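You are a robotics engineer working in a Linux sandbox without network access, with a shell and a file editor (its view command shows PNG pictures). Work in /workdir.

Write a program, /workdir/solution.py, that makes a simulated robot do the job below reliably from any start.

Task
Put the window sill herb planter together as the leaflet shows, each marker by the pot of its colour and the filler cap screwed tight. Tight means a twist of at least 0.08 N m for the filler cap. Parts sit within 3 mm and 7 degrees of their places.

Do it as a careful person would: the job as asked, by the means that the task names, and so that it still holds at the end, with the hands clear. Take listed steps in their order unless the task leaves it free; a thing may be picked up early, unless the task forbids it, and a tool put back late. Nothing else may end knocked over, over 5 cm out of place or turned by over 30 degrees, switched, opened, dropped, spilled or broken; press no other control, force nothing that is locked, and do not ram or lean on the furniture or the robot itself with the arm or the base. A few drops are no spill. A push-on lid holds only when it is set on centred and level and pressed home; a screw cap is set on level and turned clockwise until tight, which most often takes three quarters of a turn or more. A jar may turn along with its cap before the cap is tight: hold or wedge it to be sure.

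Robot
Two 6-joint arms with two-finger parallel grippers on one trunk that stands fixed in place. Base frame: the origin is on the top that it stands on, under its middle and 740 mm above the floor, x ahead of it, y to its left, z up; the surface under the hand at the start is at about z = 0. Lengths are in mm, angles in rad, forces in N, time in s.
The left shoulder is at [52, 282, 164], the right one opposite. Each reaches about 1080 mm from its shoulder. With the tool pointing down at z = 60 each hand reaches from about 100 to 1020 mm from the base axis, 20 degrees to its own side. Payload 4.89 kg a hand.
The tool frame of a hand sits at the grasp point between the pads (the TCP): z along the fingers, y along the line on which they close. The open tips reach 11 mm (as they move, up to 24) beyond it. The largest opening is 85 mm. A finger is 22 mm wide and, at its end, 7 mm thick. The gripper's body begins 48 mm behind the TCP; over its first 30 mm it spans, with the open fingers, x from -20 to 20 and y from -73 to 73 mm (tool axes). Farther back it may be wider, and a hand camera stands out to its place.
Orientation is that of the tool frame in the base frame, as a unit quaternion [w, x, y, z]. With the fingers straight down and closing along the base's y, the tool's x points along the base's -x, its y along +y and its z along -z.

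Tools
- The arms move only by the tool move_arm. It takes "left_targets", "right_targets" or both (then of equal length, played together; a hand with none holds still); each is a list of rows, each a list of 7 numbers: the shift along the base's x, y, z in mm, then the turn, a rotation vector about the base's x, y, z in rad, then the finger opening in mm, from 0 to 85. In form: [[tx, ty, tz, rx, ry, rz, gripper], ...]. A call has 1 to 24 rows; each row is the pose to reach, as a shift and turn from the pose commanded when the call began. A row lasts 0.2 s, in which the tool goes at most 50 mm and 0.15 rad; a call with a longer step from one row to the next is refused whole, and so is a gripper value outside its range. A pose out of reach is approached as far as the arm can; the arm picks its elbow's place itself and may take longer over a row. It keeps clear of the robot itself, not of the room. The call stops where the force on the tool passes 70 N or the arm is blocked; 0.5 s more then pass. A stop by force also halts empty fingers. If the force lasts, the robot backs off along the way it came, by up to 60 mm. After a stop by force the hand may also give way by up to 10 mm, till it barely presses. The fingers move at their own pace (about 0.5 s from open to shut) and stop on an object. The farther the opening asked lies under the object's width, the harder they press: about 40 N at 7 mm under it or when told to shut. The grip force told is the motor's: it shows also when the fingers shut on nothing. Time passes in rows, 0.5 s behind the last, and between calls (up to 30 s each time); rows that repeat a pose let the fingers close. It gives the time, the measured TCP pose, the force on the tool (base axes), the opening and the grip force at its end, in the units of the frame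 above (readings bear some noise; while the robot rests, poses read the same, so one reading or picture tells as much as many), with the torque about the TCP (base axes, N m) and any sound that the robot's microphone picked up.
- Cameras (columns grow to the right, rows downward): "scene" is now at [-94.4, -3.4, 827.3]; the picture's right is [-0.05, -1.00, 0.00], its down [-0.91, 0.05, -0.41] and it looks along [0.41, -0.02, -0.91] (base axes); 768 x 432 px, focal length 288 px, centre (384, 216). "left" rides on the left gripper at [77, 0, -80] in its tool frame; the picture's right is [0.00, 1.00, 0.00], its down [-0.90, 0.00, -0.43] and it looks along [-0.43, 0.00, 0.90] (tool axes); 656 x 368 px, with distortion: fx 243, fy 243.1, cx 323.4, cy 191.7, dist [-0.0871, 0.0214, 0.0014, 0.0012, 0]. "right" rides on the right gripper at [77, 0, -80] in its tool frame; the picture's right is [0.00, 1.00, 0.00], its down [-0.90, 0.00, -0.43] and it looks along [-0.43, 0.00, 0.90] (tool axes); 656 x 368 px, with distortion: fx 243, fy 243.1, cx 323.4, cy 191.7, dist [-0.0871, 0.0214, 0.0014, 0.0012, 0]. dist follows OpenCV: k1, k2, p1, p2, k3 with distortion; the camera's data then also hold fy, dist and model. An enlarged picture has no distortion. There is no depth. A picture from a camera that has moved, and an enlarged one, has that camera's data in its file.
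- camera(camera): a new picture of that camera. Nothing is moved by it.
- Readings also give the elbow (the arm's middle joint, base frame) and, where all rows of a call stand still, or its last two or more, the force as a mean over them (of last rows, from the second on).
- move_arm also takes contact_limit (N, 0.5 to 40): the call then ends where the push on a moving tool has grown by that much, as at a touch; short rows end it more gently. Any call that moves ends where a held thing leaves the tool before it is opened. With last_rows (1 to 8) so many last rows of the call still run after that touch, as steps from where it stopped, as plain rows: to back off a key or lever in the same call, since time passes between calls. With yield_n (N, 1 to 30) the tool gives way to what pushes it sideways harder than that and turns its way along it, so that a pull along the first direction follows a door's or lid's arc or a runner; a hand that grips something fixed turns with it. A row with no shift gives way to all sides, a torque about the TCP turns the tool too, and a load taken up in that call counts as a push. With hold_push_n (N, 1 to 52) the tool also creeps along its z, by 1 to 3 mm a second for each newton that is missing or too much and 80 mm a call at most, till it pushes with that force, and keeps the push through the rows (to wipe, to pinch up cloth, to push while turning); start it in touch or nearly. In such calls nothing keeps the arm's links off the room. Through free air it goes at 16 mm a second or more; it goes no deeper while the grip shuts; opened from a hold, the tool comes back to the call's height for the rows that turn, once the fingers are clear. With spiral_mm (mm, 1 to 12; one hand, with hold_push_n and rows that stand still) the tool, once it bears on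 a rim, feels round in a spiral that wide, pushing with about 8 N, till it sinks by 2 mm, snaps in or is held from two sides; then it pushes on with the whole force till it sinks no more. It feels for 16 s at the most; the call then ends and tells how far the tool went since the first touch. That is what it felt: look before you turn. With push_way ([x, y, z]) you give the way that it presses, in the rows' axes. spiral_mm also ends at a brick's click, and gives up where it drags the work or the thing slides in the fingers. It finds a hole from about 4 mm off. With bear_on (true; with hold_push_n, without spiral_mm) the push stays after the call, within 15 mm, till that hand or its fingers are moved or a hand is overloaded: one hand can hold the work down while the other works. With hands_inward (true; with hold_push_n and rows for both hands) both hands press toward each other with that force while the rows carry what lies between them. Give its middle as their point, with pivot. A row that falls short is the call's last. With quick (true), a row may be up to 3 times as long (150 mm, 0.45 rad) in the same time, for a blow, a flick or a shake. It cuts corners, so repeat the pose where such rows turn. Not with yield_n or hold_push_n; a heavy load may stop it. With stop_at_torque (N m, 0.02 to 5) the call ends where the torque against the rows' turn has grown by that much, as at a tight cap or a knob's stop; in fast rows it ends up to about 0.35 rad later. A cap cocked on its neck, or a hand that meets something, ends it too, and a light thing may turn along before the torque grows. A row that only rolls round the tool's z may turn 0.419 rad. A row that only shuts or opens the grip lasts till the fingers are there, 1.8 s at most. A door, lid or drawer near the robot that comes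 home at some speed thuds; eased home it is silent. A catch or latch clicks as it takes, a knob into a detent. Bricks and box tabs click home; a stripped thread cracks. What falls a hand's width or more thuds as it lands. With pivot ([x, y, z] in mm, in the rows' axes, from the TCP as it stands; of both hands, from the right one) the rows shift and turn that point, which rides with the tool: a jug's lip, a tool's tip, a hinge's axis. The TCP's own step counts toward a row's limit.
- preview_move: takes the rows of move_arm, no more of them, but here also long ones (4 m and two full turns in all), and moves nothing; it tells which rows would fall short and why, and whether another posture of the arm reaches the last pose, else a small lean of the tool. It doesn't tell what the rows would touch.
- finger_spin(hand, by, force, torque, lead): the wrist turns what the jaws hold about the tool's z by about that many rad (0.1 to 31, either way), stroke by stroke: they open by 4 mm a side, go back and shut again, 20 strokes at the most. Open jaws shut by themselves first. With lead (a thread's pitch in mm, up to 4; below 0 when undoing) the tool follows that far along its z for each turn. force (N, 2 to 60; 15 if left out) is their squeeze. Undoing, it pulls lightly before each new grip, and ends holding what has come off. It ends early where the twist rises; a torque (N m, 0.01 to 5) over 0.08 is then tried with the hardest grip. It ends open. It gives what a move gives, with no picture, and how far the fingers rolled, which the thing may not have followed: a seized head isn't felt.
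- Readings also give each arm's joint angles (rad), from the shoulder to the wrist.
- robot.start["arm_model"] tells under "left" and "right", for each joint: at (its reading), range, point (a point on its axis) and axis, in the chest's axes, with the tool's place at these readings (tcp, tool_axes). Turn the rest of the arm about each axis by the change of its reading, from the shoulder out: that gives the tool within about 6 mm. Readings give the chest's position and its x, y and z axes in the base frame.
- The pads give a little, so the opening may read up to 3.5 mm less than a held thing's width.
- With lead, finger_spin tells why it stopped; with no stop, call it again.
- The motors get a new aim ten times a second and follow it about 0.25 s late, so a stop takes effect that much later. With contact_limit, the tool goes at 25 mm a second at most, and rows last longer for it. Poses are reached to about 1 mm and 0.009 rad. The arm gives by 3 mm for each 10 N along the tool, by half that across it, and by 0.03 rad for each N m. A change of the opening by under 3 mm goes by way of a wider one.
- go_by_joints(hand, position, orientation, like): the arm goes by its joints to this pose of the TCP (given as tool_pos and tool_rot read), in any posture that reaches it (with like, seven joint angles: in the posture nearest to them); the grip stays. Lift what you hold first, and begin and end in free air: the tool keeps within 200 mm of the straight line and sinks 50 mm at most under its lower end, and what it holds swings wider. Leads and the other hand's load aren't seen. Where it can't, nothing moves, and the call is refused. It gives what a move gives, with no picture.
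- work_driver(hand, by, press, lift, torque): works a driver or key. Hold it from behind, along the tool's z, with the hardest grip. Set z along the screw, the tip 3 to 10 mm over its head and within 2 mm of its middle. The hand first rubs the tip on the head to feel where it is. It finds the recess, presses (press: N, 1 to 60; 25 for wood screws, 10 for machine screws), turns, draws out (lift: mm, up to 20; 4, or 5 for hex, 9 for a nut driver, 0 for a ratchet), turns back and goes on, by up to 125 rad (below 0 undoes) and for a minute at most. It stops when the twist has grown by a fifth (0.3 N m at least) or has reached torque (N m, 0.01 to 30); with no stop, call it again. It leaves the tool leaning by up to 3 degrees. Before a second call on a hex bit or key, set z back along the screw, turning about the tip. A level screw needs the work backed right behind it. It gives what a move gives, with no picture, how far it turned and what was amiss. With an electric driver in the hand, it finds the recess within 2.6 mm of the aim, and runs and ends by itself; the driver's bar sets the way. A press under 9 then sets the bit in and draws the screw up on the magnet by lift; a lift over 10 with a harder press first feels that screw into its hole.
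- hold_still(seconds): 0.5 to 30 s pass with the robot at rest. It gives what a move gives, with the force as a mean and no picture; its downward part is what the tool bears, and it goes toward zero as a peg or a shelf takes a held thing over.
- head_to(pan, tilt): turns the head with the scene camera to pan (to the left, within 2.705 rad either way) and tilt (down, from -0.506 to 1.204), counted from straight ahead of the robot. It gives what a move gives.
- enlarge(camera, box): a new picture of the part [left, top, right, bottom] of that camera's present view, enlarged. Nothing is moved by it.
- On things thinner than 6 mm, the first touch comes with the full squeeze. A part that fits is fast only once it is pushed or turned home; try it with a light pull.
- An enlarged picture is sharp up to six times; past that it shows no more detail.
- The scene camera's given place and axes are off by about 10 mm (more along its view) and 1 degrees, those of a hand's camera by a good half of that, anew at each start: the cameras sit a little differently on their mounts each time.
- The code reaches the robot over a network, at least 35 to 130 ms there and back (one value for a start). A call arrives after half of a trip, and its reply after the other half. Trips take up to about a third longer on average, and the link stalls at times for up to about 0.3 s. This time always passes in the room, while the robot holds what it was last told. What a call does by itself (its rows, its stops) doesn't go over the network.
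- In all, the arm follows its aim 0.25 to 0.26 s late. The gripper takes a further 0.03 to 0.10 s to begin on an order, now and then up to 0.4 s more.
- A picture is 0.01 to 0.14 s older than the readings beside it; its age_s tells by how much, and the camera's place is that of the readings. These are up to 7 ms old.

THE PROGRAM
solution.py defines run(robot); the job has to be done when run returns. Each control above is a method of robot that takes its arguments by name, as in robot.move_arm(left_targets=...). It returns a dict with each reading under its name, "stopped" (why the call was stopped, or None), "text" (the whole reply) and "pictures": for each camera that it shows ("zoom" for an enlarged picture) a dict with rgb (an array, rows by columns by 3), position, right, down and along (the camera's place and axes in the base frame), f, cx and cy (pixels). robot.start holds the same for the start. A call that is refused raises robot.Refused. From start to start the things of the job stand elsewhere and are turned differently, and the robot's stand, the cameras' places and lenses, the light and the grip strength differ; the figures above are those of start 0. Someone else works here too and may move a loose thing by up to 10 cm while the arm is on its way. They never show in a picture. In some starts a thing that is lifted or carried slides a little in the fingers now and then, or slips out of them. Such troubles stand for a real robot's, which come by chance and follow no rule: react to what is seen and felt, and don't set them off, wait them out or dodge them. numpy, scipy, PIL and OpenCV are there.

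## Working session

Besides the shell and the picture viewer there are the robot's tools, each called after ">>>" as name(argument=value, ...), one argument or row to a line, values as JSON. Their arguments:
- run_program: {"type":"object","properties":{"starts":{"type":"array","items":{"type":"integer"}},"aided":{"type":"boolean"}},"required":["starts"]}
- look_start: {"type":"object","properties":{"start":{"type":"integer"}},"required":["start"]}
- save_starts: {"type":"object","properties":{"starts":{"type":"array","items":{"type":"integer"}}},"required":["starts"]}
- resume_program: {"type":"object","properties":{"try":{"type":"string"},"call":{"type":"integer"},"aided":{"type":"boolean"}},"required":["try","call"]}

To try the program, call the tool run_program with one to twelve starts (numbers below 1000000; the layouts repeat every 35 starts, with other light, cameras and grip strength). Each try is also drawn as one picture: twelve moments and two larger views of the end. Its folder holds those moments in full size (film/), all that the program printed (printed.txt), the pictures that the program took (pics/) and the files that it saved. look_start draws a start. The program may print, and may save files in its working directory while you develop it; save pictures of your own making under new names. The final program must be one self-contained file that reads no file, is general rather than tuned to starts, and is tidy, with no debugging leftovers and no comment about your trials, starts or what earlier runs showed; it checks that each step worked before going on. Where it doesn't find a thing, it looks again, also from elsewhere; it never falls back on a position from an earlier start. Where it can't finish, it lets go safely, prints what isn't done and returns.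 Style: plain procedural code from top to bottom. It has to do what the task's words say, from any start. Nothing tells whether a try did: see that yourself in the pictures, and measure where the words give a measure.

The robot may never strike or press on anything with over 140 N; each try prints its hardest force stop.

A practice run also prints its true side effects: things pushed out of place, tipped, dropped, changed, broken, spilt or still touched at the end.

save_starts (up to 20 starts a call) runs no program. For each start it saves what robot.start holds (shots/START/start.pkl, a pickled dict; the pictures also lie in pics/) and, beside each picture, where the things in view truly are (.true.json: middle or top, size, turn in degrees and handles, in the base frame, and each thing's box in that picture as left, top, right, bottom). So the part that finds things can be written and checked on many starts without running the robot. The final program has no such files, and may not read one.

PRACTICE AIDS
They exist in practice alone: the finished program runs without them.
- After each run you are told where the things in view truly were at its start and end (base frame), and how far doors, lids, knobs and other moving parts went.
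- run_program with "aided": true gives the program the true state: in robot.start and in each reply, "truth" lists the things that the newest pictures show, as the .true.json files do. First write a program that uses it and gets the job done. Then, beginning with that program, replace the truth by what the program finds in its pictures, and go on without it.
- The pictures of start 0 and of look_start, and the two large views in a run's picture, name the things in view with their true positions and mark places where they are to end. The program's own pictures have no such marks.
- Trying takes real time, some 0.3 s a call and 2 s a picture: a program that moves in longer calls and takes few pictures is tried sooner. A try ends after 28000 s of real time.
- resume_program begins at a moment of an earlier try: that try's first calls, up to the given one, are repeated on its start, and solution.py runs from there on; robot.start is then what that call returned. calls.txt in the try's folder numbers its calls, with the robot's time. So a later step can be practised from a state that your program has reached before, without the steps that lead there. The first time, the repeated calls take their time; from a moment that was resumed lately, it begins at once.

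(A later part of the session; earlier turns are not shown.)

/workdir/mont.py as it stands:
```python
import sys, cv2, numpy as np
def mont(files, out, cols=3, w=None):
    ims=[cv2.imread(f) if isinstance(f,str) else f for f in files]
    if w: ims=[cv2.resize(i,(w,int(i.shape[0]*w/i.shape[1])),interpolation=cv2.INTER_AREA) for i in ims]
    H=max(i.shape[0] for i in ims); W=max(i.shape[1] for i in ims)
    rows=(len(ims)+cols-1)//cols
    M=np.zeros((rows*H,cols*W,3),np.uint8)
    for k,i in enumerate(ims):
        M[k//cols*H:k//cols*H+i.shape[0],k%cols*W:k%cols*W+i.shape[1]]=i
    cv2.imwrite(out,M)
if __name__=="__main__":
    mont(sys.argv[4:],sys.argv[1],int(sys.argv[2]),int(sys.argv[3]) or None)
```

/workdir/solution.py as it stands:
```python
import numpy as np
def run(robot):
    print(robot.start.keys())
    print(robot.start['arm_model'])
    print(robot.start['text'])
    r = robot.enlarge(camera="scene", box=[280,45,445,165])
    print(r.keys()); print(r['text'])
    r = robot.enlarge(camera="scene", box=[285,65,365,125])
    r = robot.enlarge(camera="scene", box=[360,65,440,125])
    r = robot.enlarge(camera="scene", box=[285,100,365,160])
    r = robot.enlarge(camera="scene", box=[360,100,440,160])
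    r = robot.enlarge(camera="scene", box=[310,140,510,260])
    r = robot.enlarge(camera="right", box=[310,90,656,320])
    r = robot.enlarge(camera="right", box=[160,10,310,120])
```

View /workdir/v/m1.png

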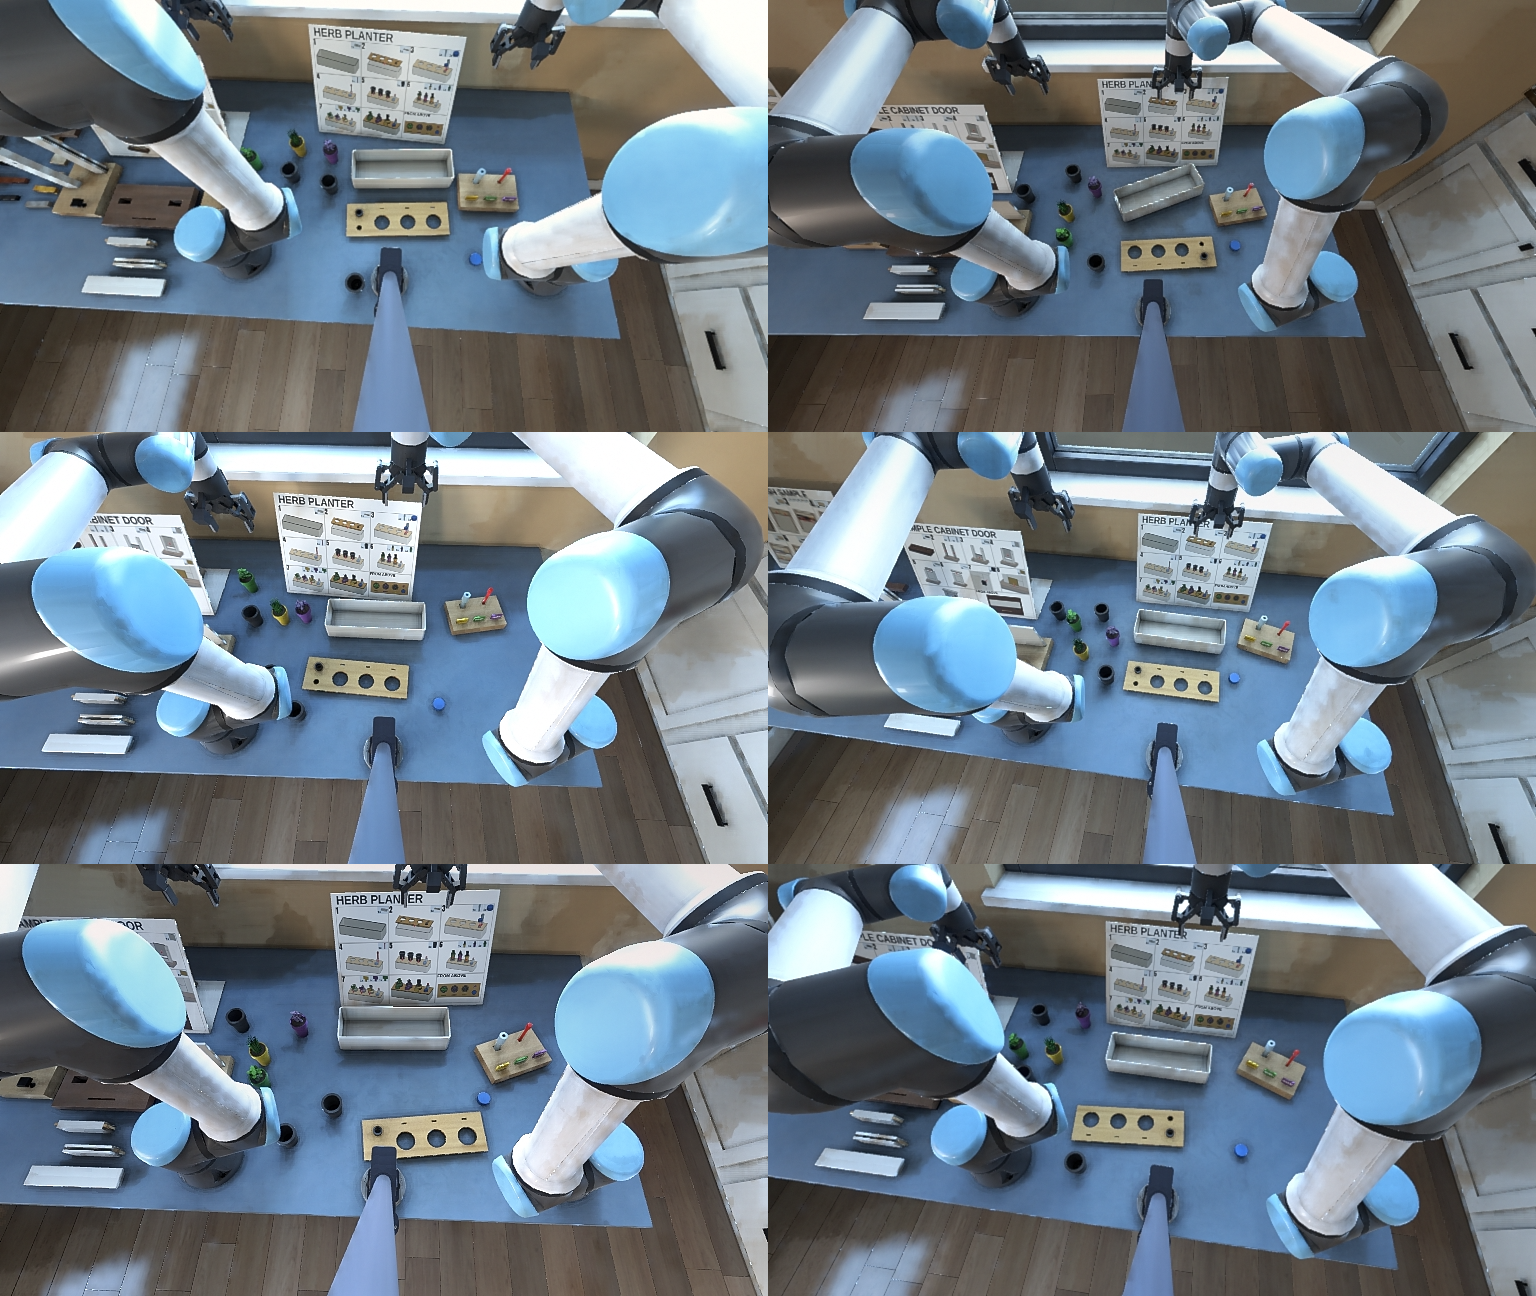

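```bash
cd /workdir; python3 mont.py v/m1.png 2 0 shots/{8,10,12,16,18,19}/pics/000_scene.png;  python3 mont.py v/m2.png 2 0 shots/{7,9,11,13,15,17}/pics/000_scene.png
python3 - <<'EOF'
import json,pickle
names={}
for s in range(20):
    for c in ('scene','left','right'):
        for t in json.load(open(f'/workdir/shots/{s}/pics/000_{c}.true.json'))['things']:
            names.setdefault((t['name'],tuple(t['size'])),set()).add(s)
for k,v in sorted(names.items()): print(k,len(v))
for s in range(20):
    d=pickle.load(open(f'/workdir/shots/{s}/start.pkl','rb'))
    print(s,d['left_tool_pos'],d['right_tool_pos'],d['left_tool_rot'],d['head pan, tilt'],d['chest position'],d['pictures']['scene']['position'],d['pictures']['scene']['f'],d['pictures']['left']['f'],d['pictures']['left'].get('dist'))
print(d['pictures']['left'].keys())
EOF
```

```text
('basil marker', (34.0, 4.0, 40.0)) 20
('basil pot', (46.0, 46.0, 102.0)) 20
('chives marker', (34.0, 4.0, 40.0)) 20
('chives pot', (46.0, 46.0, 107.0)) 20
('door panel', (130.0, 6.0, 132.0)) 13
('filler cap', (32.0, 30.0, 16.0)) 19
('float stick', (13.0, 13.0, 95.0)) 20
('gauge tube', (21.0, 20.0, 81.0)) 20
('leaflet', (420.0, 193.0, 265.0)) 20
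('panel holder', (148.0, 130.0, 28.0)) 1
('parts holder', (170.0, 110.0, 28.0)) 8
('planter lid', (300.0, 100.0, 25.0)) 20
('planter trough', (300.0, 100.0, 66.0)) 20
('sage marker', (34.0, 4.0, 40.0)) 19
('sage pot', (46.0, 46.0, 102.0)) 20
('wick cup', (52.0, 52.0, 59.0)) 20
0 [496.2, 261.7, 321.8] [531.4, -179.2, 325.3] [0.0, 0.0, 1.0, 0.0] [-0.052, 1.15] [-0.2, -0.0, 164.1] [-94.4  -3.4 827.3] 287.7 243.0 [-0.0871  0.0214  0.0014  0.0012  0.    ]
1 [588.7, 504.0, 257.9] [513.3, -281.9, 271.8] [0.0, 0.0, 1.0, 0.0] [0.044, 1.22] [0.0, -0.1, 163.9] [-100.4    2.6  822.9] 281.3 243.0 [-0.0871  0.0214  0.0014  0.0012  0.    ]
2 [549.2, 349.4, 324.7] [605.6, -68.1, 258.0] [0.0, 0.0, 1.0, 0.0] [0.021, 1.103] [0.1, 0.1, 164.1] [-90.3   1.5 830.5] 268.1 243.0 [-0.0871  0.0214  0.0014  0.0012  0.    ]
3 [514.2, 407.5, 270.1] [559.9, -36.0, 323.2] [0.0, 0.0, 1.0, 0.0] [0.042, 1.101] [0.1, 0.0, 164.0] [-90.2   2.9 830.6] 294.6 243.0 [-0.0871  0.0214  0.0014  0.0012  0.    ]
4 [486.6, 361.2, 355.3] [598.1, -71.5, 282.0] [0.0, 0.0, 1.0, 0.0] [0.112, 1.094] [0.0, 0.1, 163.9] [-90.1   7.8 831. ] 271.9 243.0 [-0.0871  0.0214  0.0014  0.0012  0.    ]
5 [552.2, 433.3, 325.4] [555.9, -76.2, 329.3] [0.0, 0.0, 1.0, 0.0] [0.033, 1.148] [0.1, -0.1, 164.1] [-94.2   2.2 827.4] 344.5 243.0 [-0.0871  0.0214  0.0014  0.0012  0.    ]
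6 [484.9, 520.9, 269.2] [560.5, -28.8, 343.0] [0.0, 0.0, 1.0, 0.0] [0.133, 1.105] [0.1, -0.0, 164.0] [-91.1   9.2 830.4] 312.3 243.0 [-0.0871  0.0214  0.0014  0.0012  0.    ]
7 [532.5, 560.1, 345.5] [473.0, -38.7, 298.2] [0.0, 0.0, 1.0, 0.0] [0.112, 1.037] [-0.0, -0.1, 164.1] [-85.4   8.5 835.3] 329.8 243.0 [-0.0871  0.0214  0.0014  0.0012  0.    ]
8 [563.6, 449.8, 253.7] [545.7, -130.4, 311.6] [0.0, 0.0, 1.0, 0.0] [-0.131, 1.066] [-0.1, 0.0, 164.0] [-88.   -9.4 833.1] 262.8 243.0 [-0.0871  0.0214  0.0014  0.0012  0.    ]
9 [496.4, 261.2, 302.9] [607.5, -157.7, 257.4] [0.0, 0.0, 1.0, 0.0] [0.126, 1.1] [-0.1, 0.1, 163.9] [-90.6   8.8 830.7] 270.7 243.0 [-0.0871  0.0214  0.0014  0.0012  0.    ]
10 [613.7, 365.6, 265.5] [546.3, -126.8, 339.3] [0.0, 0.0, 1.0, 0.0] [0.052, 1.093] [-0.1, -0.2, 163.9] [-89.5   3.8 831.2] 269.9 243.0 [-0.0871  0.0214  0.0014  0.0012  0.    ]
11 [503.2, 248.5, 285.5] [537.9, -159.5, 333.0] [0.0, 0.0, 1.0, 0.0] [-0.103, 1.119] [0.0, -0.0, 164.1] [-82.5  -8.2 810. ] 314.7 243.0 [-0.0871  0.0214  0.0014  0.0012  0.    ]
12 [504.4, 432.0, 257.7] [558.3, -52.7, 275.0] [0.0, 0.0, 1.0, 0.0] [0.073, 1.089] [0.0, 0.1, 164.0] [-89.3   5.2 831.5] 292.9 243.0 [-0.0871  0.0214  0.0014  0.0012  0.    ]
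13 [520.5, 412.3, 323.5] [552.4, -97.4, 309.0] [0.0, 0.0, 1.0, 0.0] [0.206, 1.075] [0.1, -0.1, 163.9] [-89.6  14.8 832.5] 321.8 243.0 [-0.0871  0.0214  0.0014  0.0012  0.    ]
14 [474.6, 299.4, 303.8] [541.5, -147.0, 261.2] [0.0, 0.0, 1.0, 0.0] [-0.016, 1.1] [0.0, 0.1, 164.2] [-90.1  -1.1 830.7] 317.3 243.0 [-0.0871  0.0214  0.0014  0.0012  0.    ]
15 [556.6, 296.8, 263.4] [513.2, -282.0, 271.8] [0.0, 0.0, 1.0, 0.0] [0.045, 1.065] [-0.1, 0.0, 164.0] [-87.2   3.3 833.3] 302.6 243.0 [-0.0871  0.0214  0.0014  0.0012  0.    ]
16 [505.8, 335.4, 271.7] [657.7, -272.1, 275.2] [0.0, 0.0, 1.0, 0.0] [0.138, 1.115] [0.1, -0.0, 164.0] [-92.    9.5 829.6] 338.5 243.0 [-0.0871  0.0214  0.0014  0.0012  0.    ]
17 [587.3, 419.1, 260.7] [552.4, -97.6, 325.7] [0.0, 0.0, 1.0, 0.0] [0.054, 1.127] [-0.2, -0.2, 164.0] [-92.5   3.7 828.8] 262.9 243.0 [-0.0871  0.0214  0.0014  0.0012  0.    ]
18 [521.9, 206.1, 256.2] [664.1, -232.6, 269.9] [0.0, 0.001, 1.0, 0.0] [-0.433, 1.005] [-0.0, 0.0, 163.8] [-89.7 -32.4 837.7] 287.7 243.0 [-0.0871  0.0214  0.0014  0.0012  0.    ]
19 [562.7, 208.2, 262.4] [536.3, -164.2, 346.8] [0.0, 0.0, 1.0, 0.0] [-0.056, 1.093] [0.1, -0.1, 164.0] [-89.5  -4.  831.3] 308.1 243.0 [-0.0871  0.0214  0.0014  0.0012  0.    ]
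dict_keys(['position', 'right', 'down', 'along', 'f', 'cx', 'cy', 'fy', 'dist', 'model', 'age_s', 'rgb'])
```

View /workdir/v/m1.png

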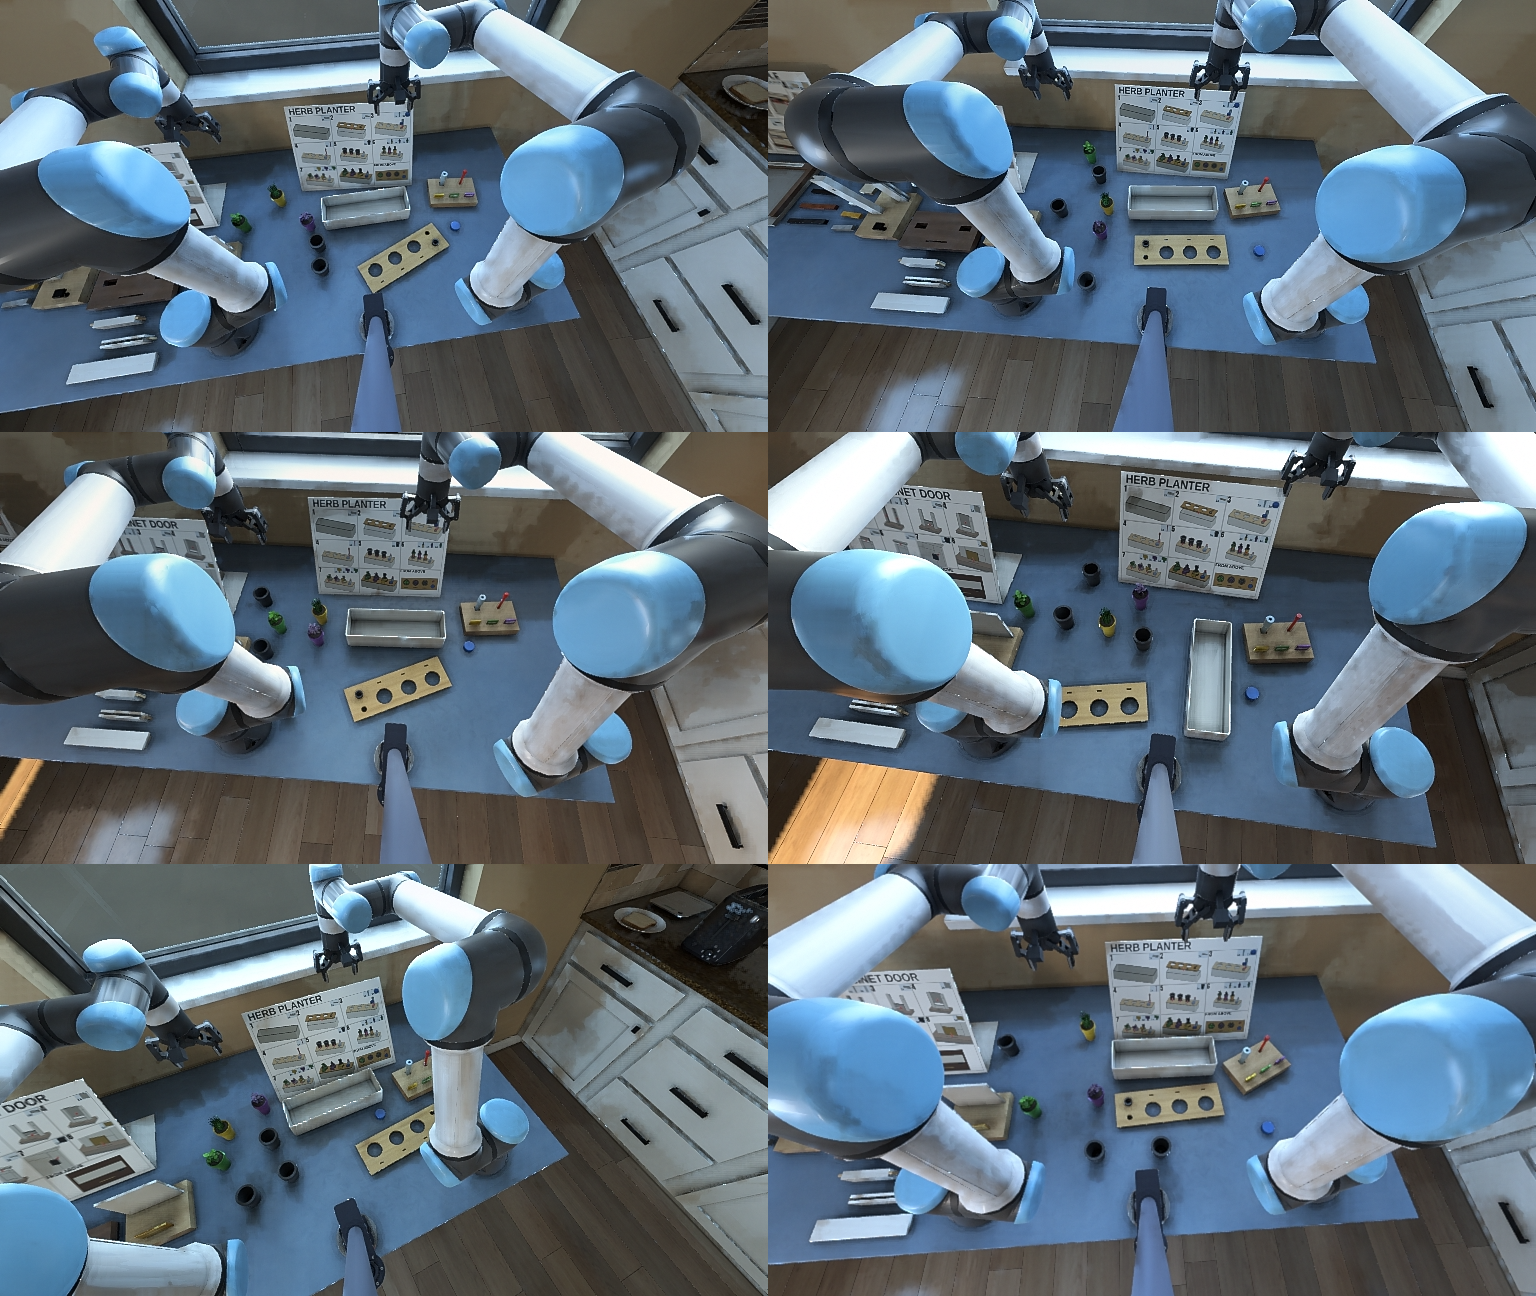

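View /workdir/v/m2.png

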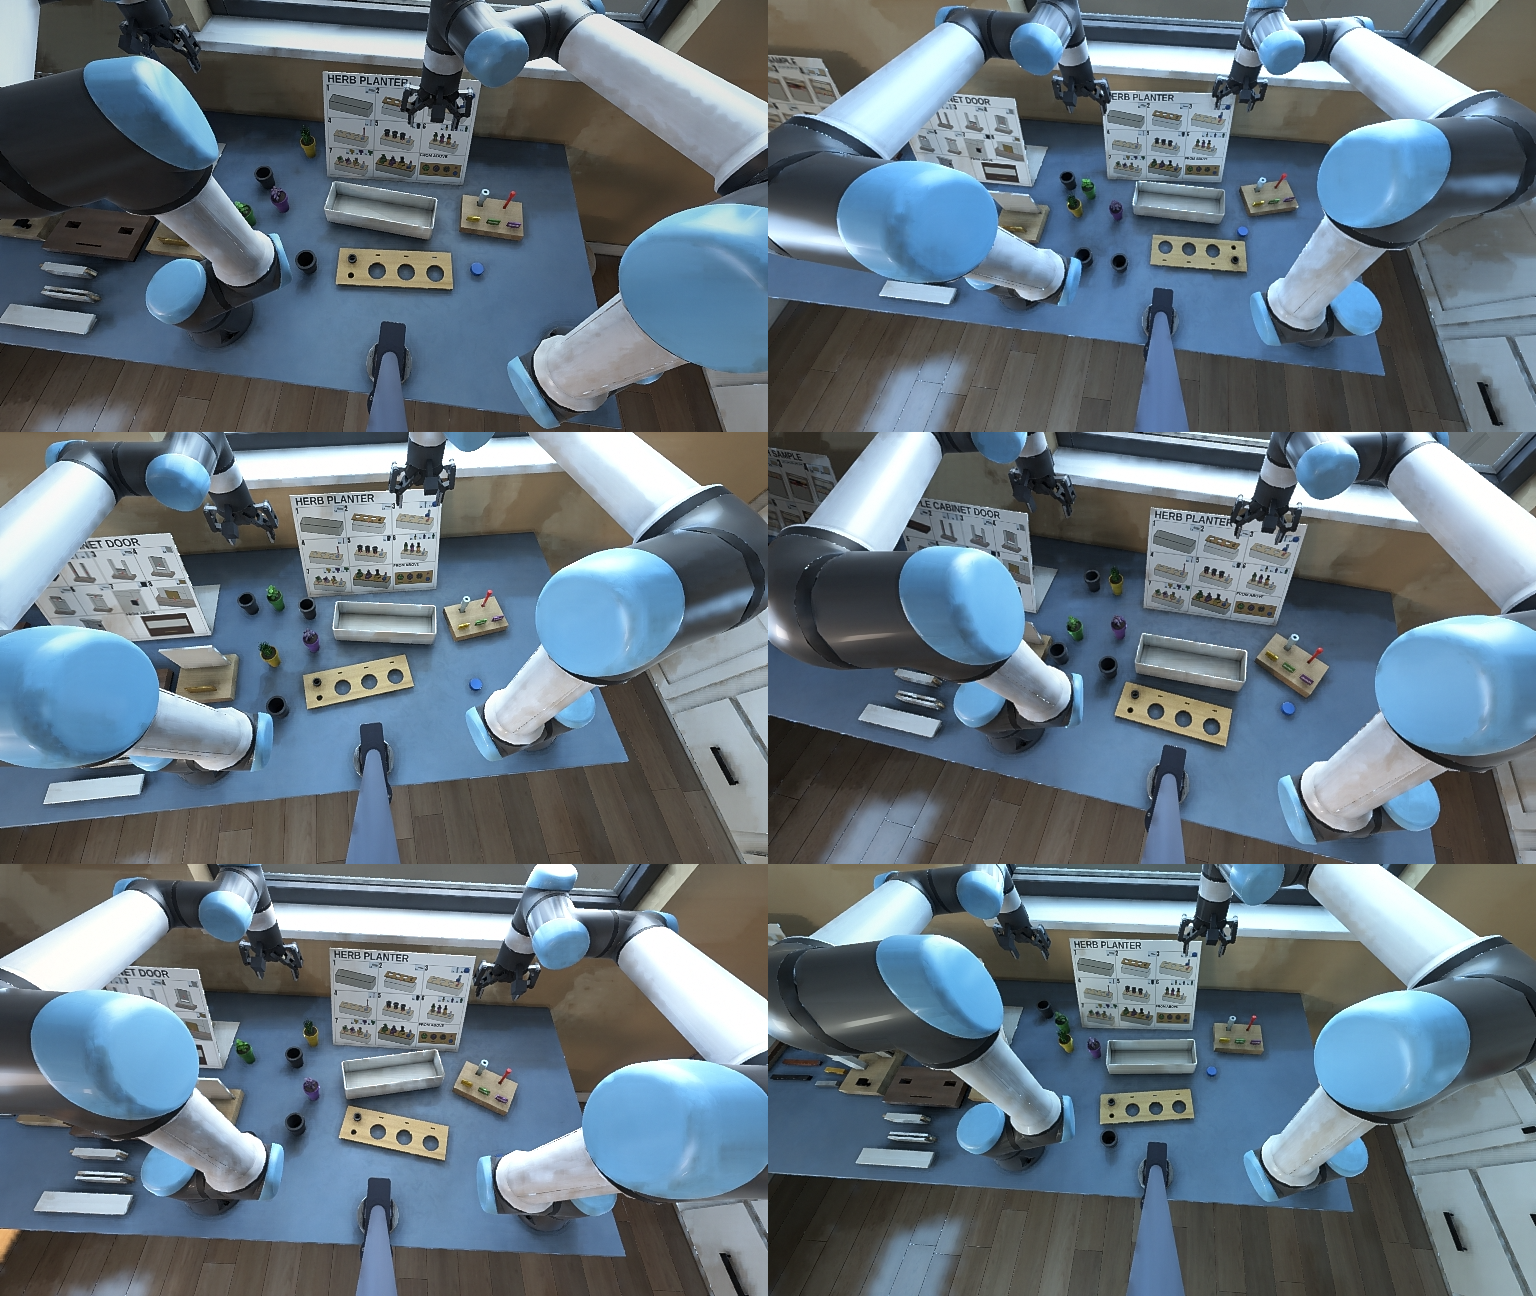

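```bash
cd /workdir; cat > lib0.py <<'EOF'
import numpy as np, time, pickle
from scipy.spatial.transform import Rotation as Rot
S={}
def quatR(q): return Rot.from_quat([q[1],q[2],q[3],q[0]]).as_matrix()
def down(yaw,pitch=0.0):
    return Rot.from_euler('z',yaw).as_matrix()@Rot.from_euler('y',pitch).as_matrix()@np.diag([-1.,1,-1])
def init(robot):
    S['robot']=robot; S['last']=robot.start
    S['grip']={h:min(85,robot.start[h+'_width']) for h in('left','right')}
def pose(h):
    r=S['last']; return np.array(r[h+'_tool_pos'],float),quatR(r[h+'_tool_rot'])
def goto(h,p,R=None,g=None,step=45,rstep=0.14,hold=0,**kw):
    p=np.array(p,float)
    if g is not None: S['grip'][h]=g
    while True:
        p0,R0=pose(h)
        if R is None: R=R0
        rv=Rot.from_matrix(R@R0.T).as_rotvec(); d=p-p0
        n=max(1,int(np.ceil(max(np.linalg.norm(d)/step,np.linalg.norm(rv)/rstep))))
        rows=[list(d*k/n)+list(rv*k/n)+[S['grip'][h]] for k in range(1,n+1)]
        rows+= [rows[-1]]*hold
        t=time.time()
        r=S['robot'].move_arm(**{h+'_targets':[[float(x) for x in row] for row in rows[:24]]},**kw)
        S['last']=r
        p1,R1=pose(h)
        print(h,'goto',np.round(p,1),'->',p1,'rot err',np.round(Rot.from_matrix(R@R1.T).as_rotvec(),4),'w',r[h+'_width'],'F',r[h+'_force'],'T',r[h+'_ft_torque'],r['stopped'],'clock',r['clock'],'real %.1f'%(time.time()-t),list(r.get('pictures',{})))
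        if len(rows)<=24 or r['stopped']: return r
EOF
cat lib0.py > solution.py; cat >> solution.py <<'EOF'
def run(robot):
    init(robot)
    r=goto('left',[420,330,330],down(0))
    print(r['text']); print(r.keys())
    r=goto('right',[420,-310,200],down(0))
    t=time.time(); z=robot.camera(camera='right'); print(time.time()-t, z.keys(), z['text'])
    z=robot.enlarge(camera='right',box=[180,30,480,230]); print(time.time()-t)
    r=goto('right',[260,-200,150],down(0))
    r=goto('right',[240,8,170],down(0))
    z=robot.enlarge(camera='right',box=[100,20,556,260])
    r=goto('right',[240,100,90],down(0))
    z=robot.enlarge(camera='right',box=[180,30,480,230])
    r=goto('right',[240,0,200],down(0))
    r=goto('right',[400,-38,200],down(0))
    z=robot.enlarge(camera='right',box=[100,20,556,260])
    r=goto('right',[330,-300,200],down(0))
    r=goto('right',[320,-310,70],down(0,-0.6))
    z=robot.enlarge(camera='right',box=[180,30,480,230])
    r=goto('right',[320,-310,200],down(0))
    r=goto('left',[330,240,200],down(0))
    z=robot.enlarge(camera='left',box=[180,30,480,230])
    r=robot.preview_move(right_targets=[[-300,400,-150,0,0,0,85]]); print(r)
EOF
```

```text
(no output)
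```

>>> run_program(
  starts=[0],
)

```text
start 0: the program ran to its end; ended at 18 s after 19 calls; force stops 0; side effects: none; picture: runs/003_start0/film.png
truly, at the start (base frame, mm): planter trough middle [387.0, -38.0, 33.0], turned -89.0 degrees; planter lid middle [219.0, 8.0, 13.0], turned 86.0 degrees; wick cup middle [161.0, 225.0, 30.0], turned -105.0 degrees; basil pot middle [525.0, 325.0, 51.0], turned 157.0 degrees; basil marker middle [412.0, -309.0, 30.0], turned -92.0 degrees; wick cup middle [339.0, 291.0, 30.0], turned -142.0 degrees; sage pot middle [414.0, 193.0, 51.0], turned -56.0 degrees; sage marker middle [411.0, -364.0, 30.0], turned -92.0 degrees; wick cup middle [62.0, 230.0, 30.0], turned 79.0 degrees; chives pot middle [335.0, 189.0, 54.0], turned -5.0 degrees; chives marker middle [414.0, -254.0, 30.0], turned -92.0 degrees; gauge tube middle [473.0, -276.0, 49.0], turned -92.0 degrees; float stick middle [471.0, -346.0, 56.0], turned -92.0 degrees; filler cap middle [202.0, -221.0, 8.0], turned -102.0 degrees; leaflet middle [585.0, 21.0, 133.0], turned -88.0 degrees; parts holder middle [442.0, -310.0, 14.0], turned -92.0 degrees
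truly, at the end (base frame, mm): planter trough middle [387.0, -38.0, 33.0], turned -89.0 degrees; planter lid middle [219.0, 8.0, 13.0], turned 86.0 degrees; wick cup middle [161.0, 225.0, 30.0], turned -105.0 degrees; basil pot middle [525.0, 325.0, 51.0], turned 157.0 degrees; basil marker middle [412.0, -309.0, 30.0], turned -92.0 degrees; wick cup middle [339.0, 291.0, 30.0], turned -142.0 degrees; sage pot middle [414.0, 193.0, 51.0], turned -56.0 degrees; sage marker middle [411.0, -364.0, 30.0], turned -92.0 degrees; wick cup middle [62.0, 230.0, 30.0], turned 79.0 degrees; chives pot middle [335.0, 189.0, 54.0], turned -5.0 degrees; chives marker middle [414.0, -254.0, 30.0], turned -92.0 degrees; gauge tube middle [473.0, -276.0, 49.0], turned -92.0 degrees; float stick middle [471.0, -346.0, 56.0], turned -92.0 degrees; filler cap middle [202.0, -221.0, 8.0], turned -102.0 degrees; parts holder middle [442.0, -310.0, 14.0], turned -92.0 degrees; door panel middle [296.0, 497.0, 74.0], turned -90.0 degrees
joint angles', 'left_elbow', 'right_tool_pos', 'right_tool_rot', 'right_force', 'right_ft_torque', 'right_width', 'right_gripper_force', 'right_joint angles', 'right_elbow', "left joints allow a turn about the tool's z of", 'chest position', 'chest axes', 'head pan, tilt', 'pictures'])
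right goto [ 420. -310.  200.] -> [ 420.8 -311.5  198.8] rot err [-0.002  0.     0.   ] w 85.1 F [0.7, 0.6, -0.4] T [-0.02, -0.01, -0.01] None clock 3.0 real 1.0 []
1.2405524253845215 dict_keys(['stopped', 'text', 'taken', 'pictures']) taken
1.9402921199798584
right goto [ 260. -200.  150.] -> [ 259.4 -199.7  151.6] rot err [0.004 0.004 0.002] w 85.1 F [-1.1, 1.0, 0.3] T [0.02, 0.01, 0.0] None clock 4.9 real 0.8 []
right goto [240.   8. 170.] -> [241.4   9.3 168.1] rot err [0.002 0.    0.   ] w 85.1 F [0.0, 0.2, 0.7] T [-0.04, -0.02, 0.01] None clock 6.7 real 0.9 []
right goto [240. 100.  90.] -> [239.3 100.1  92.9] rot err [ 0.    -0.002  0.002] w 85.1 F [-0.4, 0.6, -0.1] T [0.0, 0.0, 0.02] None clock 8.0 real 0.7 []
right goto [240.   0. 200.] -> [240.7   0.7 198.4] rot err [-0.01   0.     0.002] w 85.1 F [0.1, 0.1, 0.0] T [0.0, 0.01, -0.01] None clock 9.6 real 0.8 []
right goto [400. -38. 200.] -> [397.8 -38.6 199.4] rot err [ 0.002 -0.006 -0.006] w 85.1 F [0.4, -0.2, 0.3] T [0.03, 0.05, 0.0] None clock 11.0 real 0.8 []
right goto [ 330. -300.  200.] -> [ 330.4 -299.7  202.2] rot err [-0.002  0.002  0.   ] w 85.1 F [0.0, 0.2, -0.6] T [0.05, 0.0, 0.01] None clock 13.2 real 1.1 []
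right goto [ 320. -310.   70.] -> [ 323.6 -308.   118.4] rot err [ 0.0044 -0.2178 -0.0007] w 85.1 F [0.0, 0.1, -0.1] T [0.02, -0.04, -0.04] None clock 14.6 real 1.2 []
right goto [ 320. -310.  200.] -> [ 319.8 -308.2  199.3] rot err [ 0.004 -0.004  0.004] w 85.1 F [0.1, -0.3, -0.2] T [0.0, 0.03, 0.03] None clock 16.0 real 0.7 []
left goto [330. 240. 200.] -> [329.6 240.1 200. ] rot err [-0.002  0.002  0.   ] w 85.3 F [0.5, 0.2, -0.2] T [0.01, -0.02, 0.02] None clock 17.6 real 0.9 []
{'stopped': None, 'text': "right hand would fall short: row 1 (row 1: the arm would meet the robot's body; short by 129.0 mm and 0.0 rad; no clear posture reaches the last pose from here; it does with the tool turned by [-0.262, 0.0, 0.0] rad about the base axes)", 'right hand would fall short': "row 1 (row 1: the arm would meet the robot's body; short by 129.0 mm and 0.0 rad; no clear posture reaches the last pose from here; it does with the tool turned by [-0.262, 0.0, 0.0] rad about the base axes)", 'pictures': {}}
```

```bash
cd /workdir; head -c 2500 runs/003_start0/printed.txt; ls runs/003_start0/pics; cat runs/003_start0/pics/*zoom.json | head -c 600; python3 mont.py v/m1.png 2 0 runs/003_start0/pics/*zoom.png
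```

```text
left goto [420. 330. 330.] -> [419.  330.6 329.7] rot err [0.004 0.004 0.   ] w 85.3 F [-0.4, -0.2, -0.2] T [-0.01, 0.0, -0.03] None clock 1.2 real 0.7 []
clock: 1.2
left_tool_pos: [419.0, 330.6, 329.7]
left_tool_rot: [0.002, 0.0, 1.0, -0.002]
left_force: [-0.4, -0.2, -0.2]
left_ft_torque: [-0.01, 0.0, -0.03]
left_width: 85.3
left_gripper_force: 0.2
left_joint angles: [-0.129, -0.356, 0.0, 1.904, 1.55, 1.567, -0.131]
left_elbow: [-86.3, 394.1, 562.4]
right_tool_pos: [531.4, -179.2, 325.3]
right_tool_rot: [0.0, 0.0, 1.0, 0.0]
right_force: [0.3, 0.5, 0.0]
right_ft_torque: [-0.02, 0.03, 0.01]
right_width: 85.1
right_gripper_force: 0.1
right_joint angles: [0.216, 0.049, 0.0, 1.576, 1.625, 1.571, 0.216]
right_elbow: [79.0, -407.1, 590.6]
left joints allow a turn about the tool's z of: [2.793, -3.142]
chest position: [-0.2, -0.0, 164.1]
chest axes: [[1.0, 0.0, 0.0], [0.0, 1.0, 0.0], [0.0, 0.0, 1.0]]
head pan, tilt: [-0.052, 1.15]
dict_keys(['stopped', 'text', 'clock', 'left_tool_pos', 'left_tool_rot', 'left_force', 'left_ft_torque', 'left_width', 'left_gripper_force', 'left_joint angles', 'left_elbow', 'right_tool_pos', 'right_tool_rot', 'right_force', 'right_ft_torque', 'right_width', 'right_gripper_force', 'right_joint angles', 'right_elbow', "left joints allow a turn about the tool's z of", 'chest position', 'chest axes', 'head pan, tilt', 'pictures'])
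right goto [ 420. -310.  200.] -> [ 420.8 -311.5  198.8] rot err [-0.002  0.     0.   ] w 85.1 F [0.7, 0.6, -0.4] T [-0.02, -0.01, -0.01] None clock 3.0 real 1.0 []
1.2405524253845215 dict_keys(['stopped', 'text', 'taken', 'pictures']) taken
1.9402921199798584
right goto [ 260. -200.  150.] -> [ 259.4 -199.7  151.6] rot err [0.004 0.004 0.002] w 85.1 F [-1.1, 1.0, 0.3] T [0.02, 0.01, 0.0] None clock 4.9 real 0.8 []
right goto [240.   8. 170.] -> [241.4   9.3 168.1] rot err [0.002 0.    0.   ] w 85.1 F [0.0, 0.2, 0.7] T [-0.04, -0.02, 0.01] None clock 6.7 real 0.9 []
right goto [240. 100.  90.] -> [239.3 100.1  92.9] rot err [ 0.    -0.002  0.002] w 85.1 F [-0.4, 0.6, -0.1] T [0.0, 0.0, 0.02] None clock 8.0 real 0.7 []
right goto [240.   0. 200.] -> [240.7   0.7 198.4] rot err [-0.01   0.     0.002] w 85.1 F [0.1, 0.1, 0.0] T [0.0, 0.01, -0.01] None clock 9.6 real 0.8 []
right goto [400. -38. 200.] -> [397.8 -38.6 199.4] rot err [ 0.002 -0.006 -0.006] w 85.1 F [0.4, -0.2, 0.3] T [0.03, 0.05, 0.0] None clock 11.0 real 0.8 []
right goto [ 330. -300.  200.] -> [ 330.4 -299.7  202.2] rot err [-0.002  0.002  0.   ] w000_left.json
000_left.png
000_right.json
000_right.png
000_scene.json
000_scene.png
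003_right.json
003_right.png
004_zoom.json
004_zoom.png
008_zoom.json
008_zoom.png
010_zoom.json
010_zoom.png
013_zoom.json
013_zoom.png
017_zoom.json
017_zoom.png
020_zoom.json
020_zoom.png
{"position": [344.8, -310.9, 279.3], "right": [-0.001, 1.0, -0.0001], "down": [0.9022, 0.001, 0.4312], "along": [0.4312, 0.0003, -0.9022], "f": 426.1, "cx": 316.0, "cy": 303.7, "age_s": 0.046}{"position": [165.1, 9.6, 248.4], "right": [-0.0014, 1.0, -0.0014], "down": [0.9024, 0.002, 0.4309], "along": [0.4309, -0.0006, -0.9024], "f": 318.9, "cx": 322.7, "cy": 262.6, "age_s": 0.027}{"position": [162.7, 100.2, 173.3], "right": [-0.0009, 1.0, 0.0016], "down": [0.9032, 0.0001, 0.4294], "along": [0.4294, 0.0019, -0.9032], "f": 426.1, "cx": 316.0, "cy": 303.7, "age_s": 0.046}{"position": [322.0, -38.
```

View /workdir/v/m1.png

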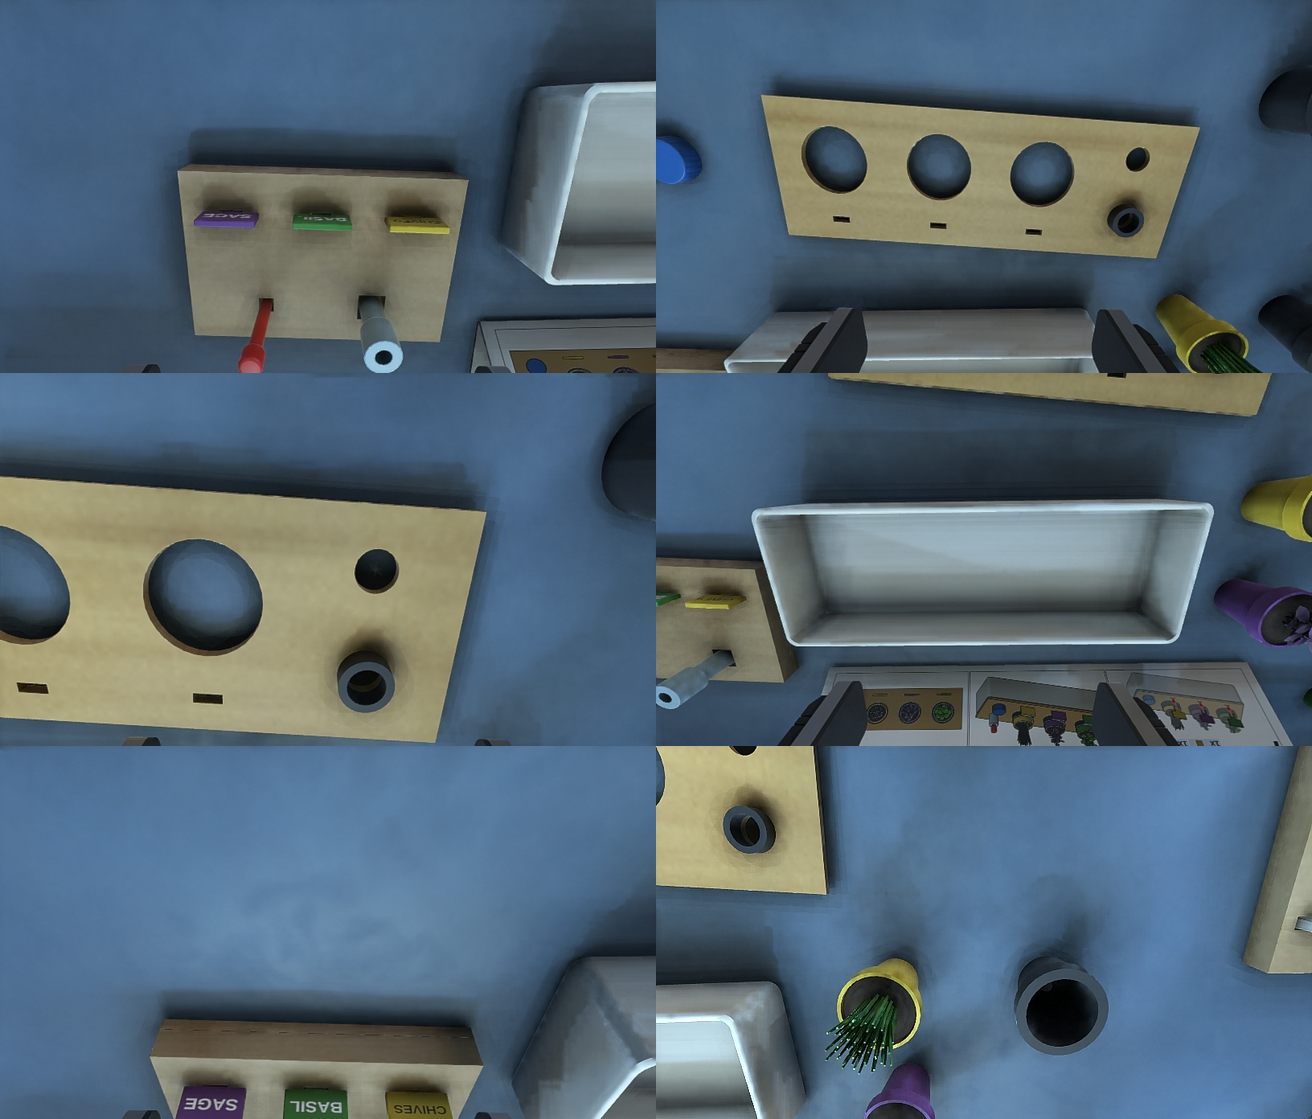

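```bash
cd /workdir; cat > lib0.py <<'EOF'
import numpy as np, time, pickle
from scipy.spatial.transform import Rotation as Rot
np.set_printoptions(suppress=True,linewidth=200)
S={}
def quatR(q): return Rot.from_quat([q[1],q[2],q[3],q[0]]).as_matrix()
def down(yaw,pitch=0.0):
    return Rot.from_euler('z',yaw).as_matrix()@Rot.from_euler('y',pitch).as_matrix()@np.diag([-1.,1,-1])
def init(robot):
    S['robot']=robot; S['last']=robot.start
    S['grip']={h:(85 if robot.start[h+'_gripper_force']<3 and robot.start[h+'_width']>83 else (0 if robot.start[h+'_gripper_force']>3 else robot.start[h+'_width'])) for h in('left','right')}
    S['cmd']={h:pose(h) for h in ('left','right')}; S['n']=0; S['shots']=[]
def pose(h):
    r=S['last']; return np.array(r[h+'_tool_pos'],float),quatR(r[h+'_tool_rot'])
def show(h,r,tag=''):
    p1,R1=pose(h); p,R=S['cmd'][h]
    print(tag,h[0],'at',p1,'err',np.round(p1-p,1),np.round(Rot.from_matrix(R1@R.T).as_rotvec(),3),'w',r[h+'_width'],r[h+'_gripper_force'],'F',r[h+'_force'],'T',r[h+'_ft_torque'],r['stopped'],r.get('sound',''),'t',r['clock'])
def goto(h,p=None,R=None,g=None,step=45,rstep=0.14,hold=0,**kw):
    if p is None: p=S['cmd'][h][0]
    p=np.array(p,float)
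    if g is not None: S['grip'][h]=g
    while True:
        p0,R0=S['cmd'][h]
        if R is None: R=R0
        rv=Rot.from_matrix(R@R0.T).as_rotvec(); d=p-p0
        n=max(1,int(np.ceil(max(np.linalg.norm(d)/step,np.linalg.norm(rv)/rstep))))
        rows=[list(d*k/n)+list(rv*k/n)+[S['grip'][h]] for k in range(1,n+1)]
        rows+= [rows[-1]]*hold
        r=S['robot'].move_arm(**{h+'_targets':[[float(x) for x in row] for row in rows[:24]]},**kw)
        S['last']=r; e=np.array(rows[:24][-1])
        S['cmd'][h]=(p0+e[:3],Rot.from_rotvec(e[3:6]).as_matrix()@R0)
        show(h,r)
        extra=[l for l in r['text'].split('\n') if not l.startswith(('clock','left_','right_','chest','head','left joints','right joints'))]
        if extra: print('   ',extra)
        if r['stopped'] or np.linalg.norm(pose(h)[0]-S['cmd'][h][0])>8 or 'hold_push_n' in kw or 'yield_n' in kw:
            S['cmd'][h]=pose(h); return r
        if len(rows)<=24: return r
def snap(h,box=None,tag=''):
    r=S['robot'].enlarge(camera=h,box=box) if box else S['robot'].camera(camera=h)
    pic=list(r['pictures'].values())[0]
    S['shots'].append(dict(pic=pic,hand=h,tag=tag,pose=pose(h) if h!='scene' else None))
    return pic
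def dump(): pickle.dump(S['shots'],open('shots.pkl','wb'))
EOF
cat lib0.py > solution.py; cat >> solution.py <<'EOF'
def run(robot):
    init(robot)
    goto('left',[420,400,330],down(0))
    goto('right',[300,-100,250],down(0))
    for yaw,p,pit in [(0,[250,8,160],0),(0,[250,8,100],0),(0,[280,-60,130],0),(-1.2,[230,0,200],0),(-1.57,[230,-20,220],0),(0,[250,0,200],0),(1.0,[250,30,200],0),(1.57,[230,30,220],0),(2.5,[200,20,160],0),(1.2,[250,0,200],0),(0,[250,0,200],0),(0,[300,0,160],0.35),(0,[240,0,160],0)]:
        goto('right',p,down(yaw,pit)); goto('right',hold=1)
        snap('right',[60,0,596,300],'lid')
    for d in [(0.3,0,0),(0.3,0,0),(0.3,0,0),(1,0,0),(-0.3,0,0),(-0.3,0,0),(-1,0,0),(0,0.3,0),(0,0.3,0),(0,1,0),(0,-0.5,0),(0,-0.5,0),(0,0,-.5),(0,0,-.5),(0,0,1)]:
        goto('right',S['cmd']['right'][0]+d)
    goto('right',[270,108,80]); snap('right',[220,60,440,200],'lidend')
    goto('right',[270,0,80]); snap('right',[220,60,440,200],'lidmid')
    goto('right',[270,-80,80]); snap('right',[220,60,440,200],'lidmid')
    goto('right',[300,-38,200]);goto('right',[420,-38,200]); snap('right',[60,0,596,300],'trough')
    goto('right',[400,-308,200])
    goto('right',[450,-308,160]); snap('right',[150,0,500,230],'holder')
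    goto('right',[500,-308,160]); snap('right',[150,0,500,230],'holder')
    goto('right',[240,-221,160]);goto('right',[240,-221,70]); snap('right',[240,80,400,200],'cap')
    goto('right',[400,-300,250])
    goto('left',[300,100,250])
    for yaw,p,pit in [(0,[250,8,160],0),(1.2,[230,0,200],0),(0,[250,0,200],0),(-1.57,[230,-20,220],0),(-2.5,[200,0,160],0),(-1,[250,0,200],0),(0,[300,0,160],0.35),(0,[240,0,160],0)]:
        goto('left',p,down(yaw,pit))
        snap('left',[60,0,596,300],'lid')
    dump()
EOF
```

```text
(no output)
```

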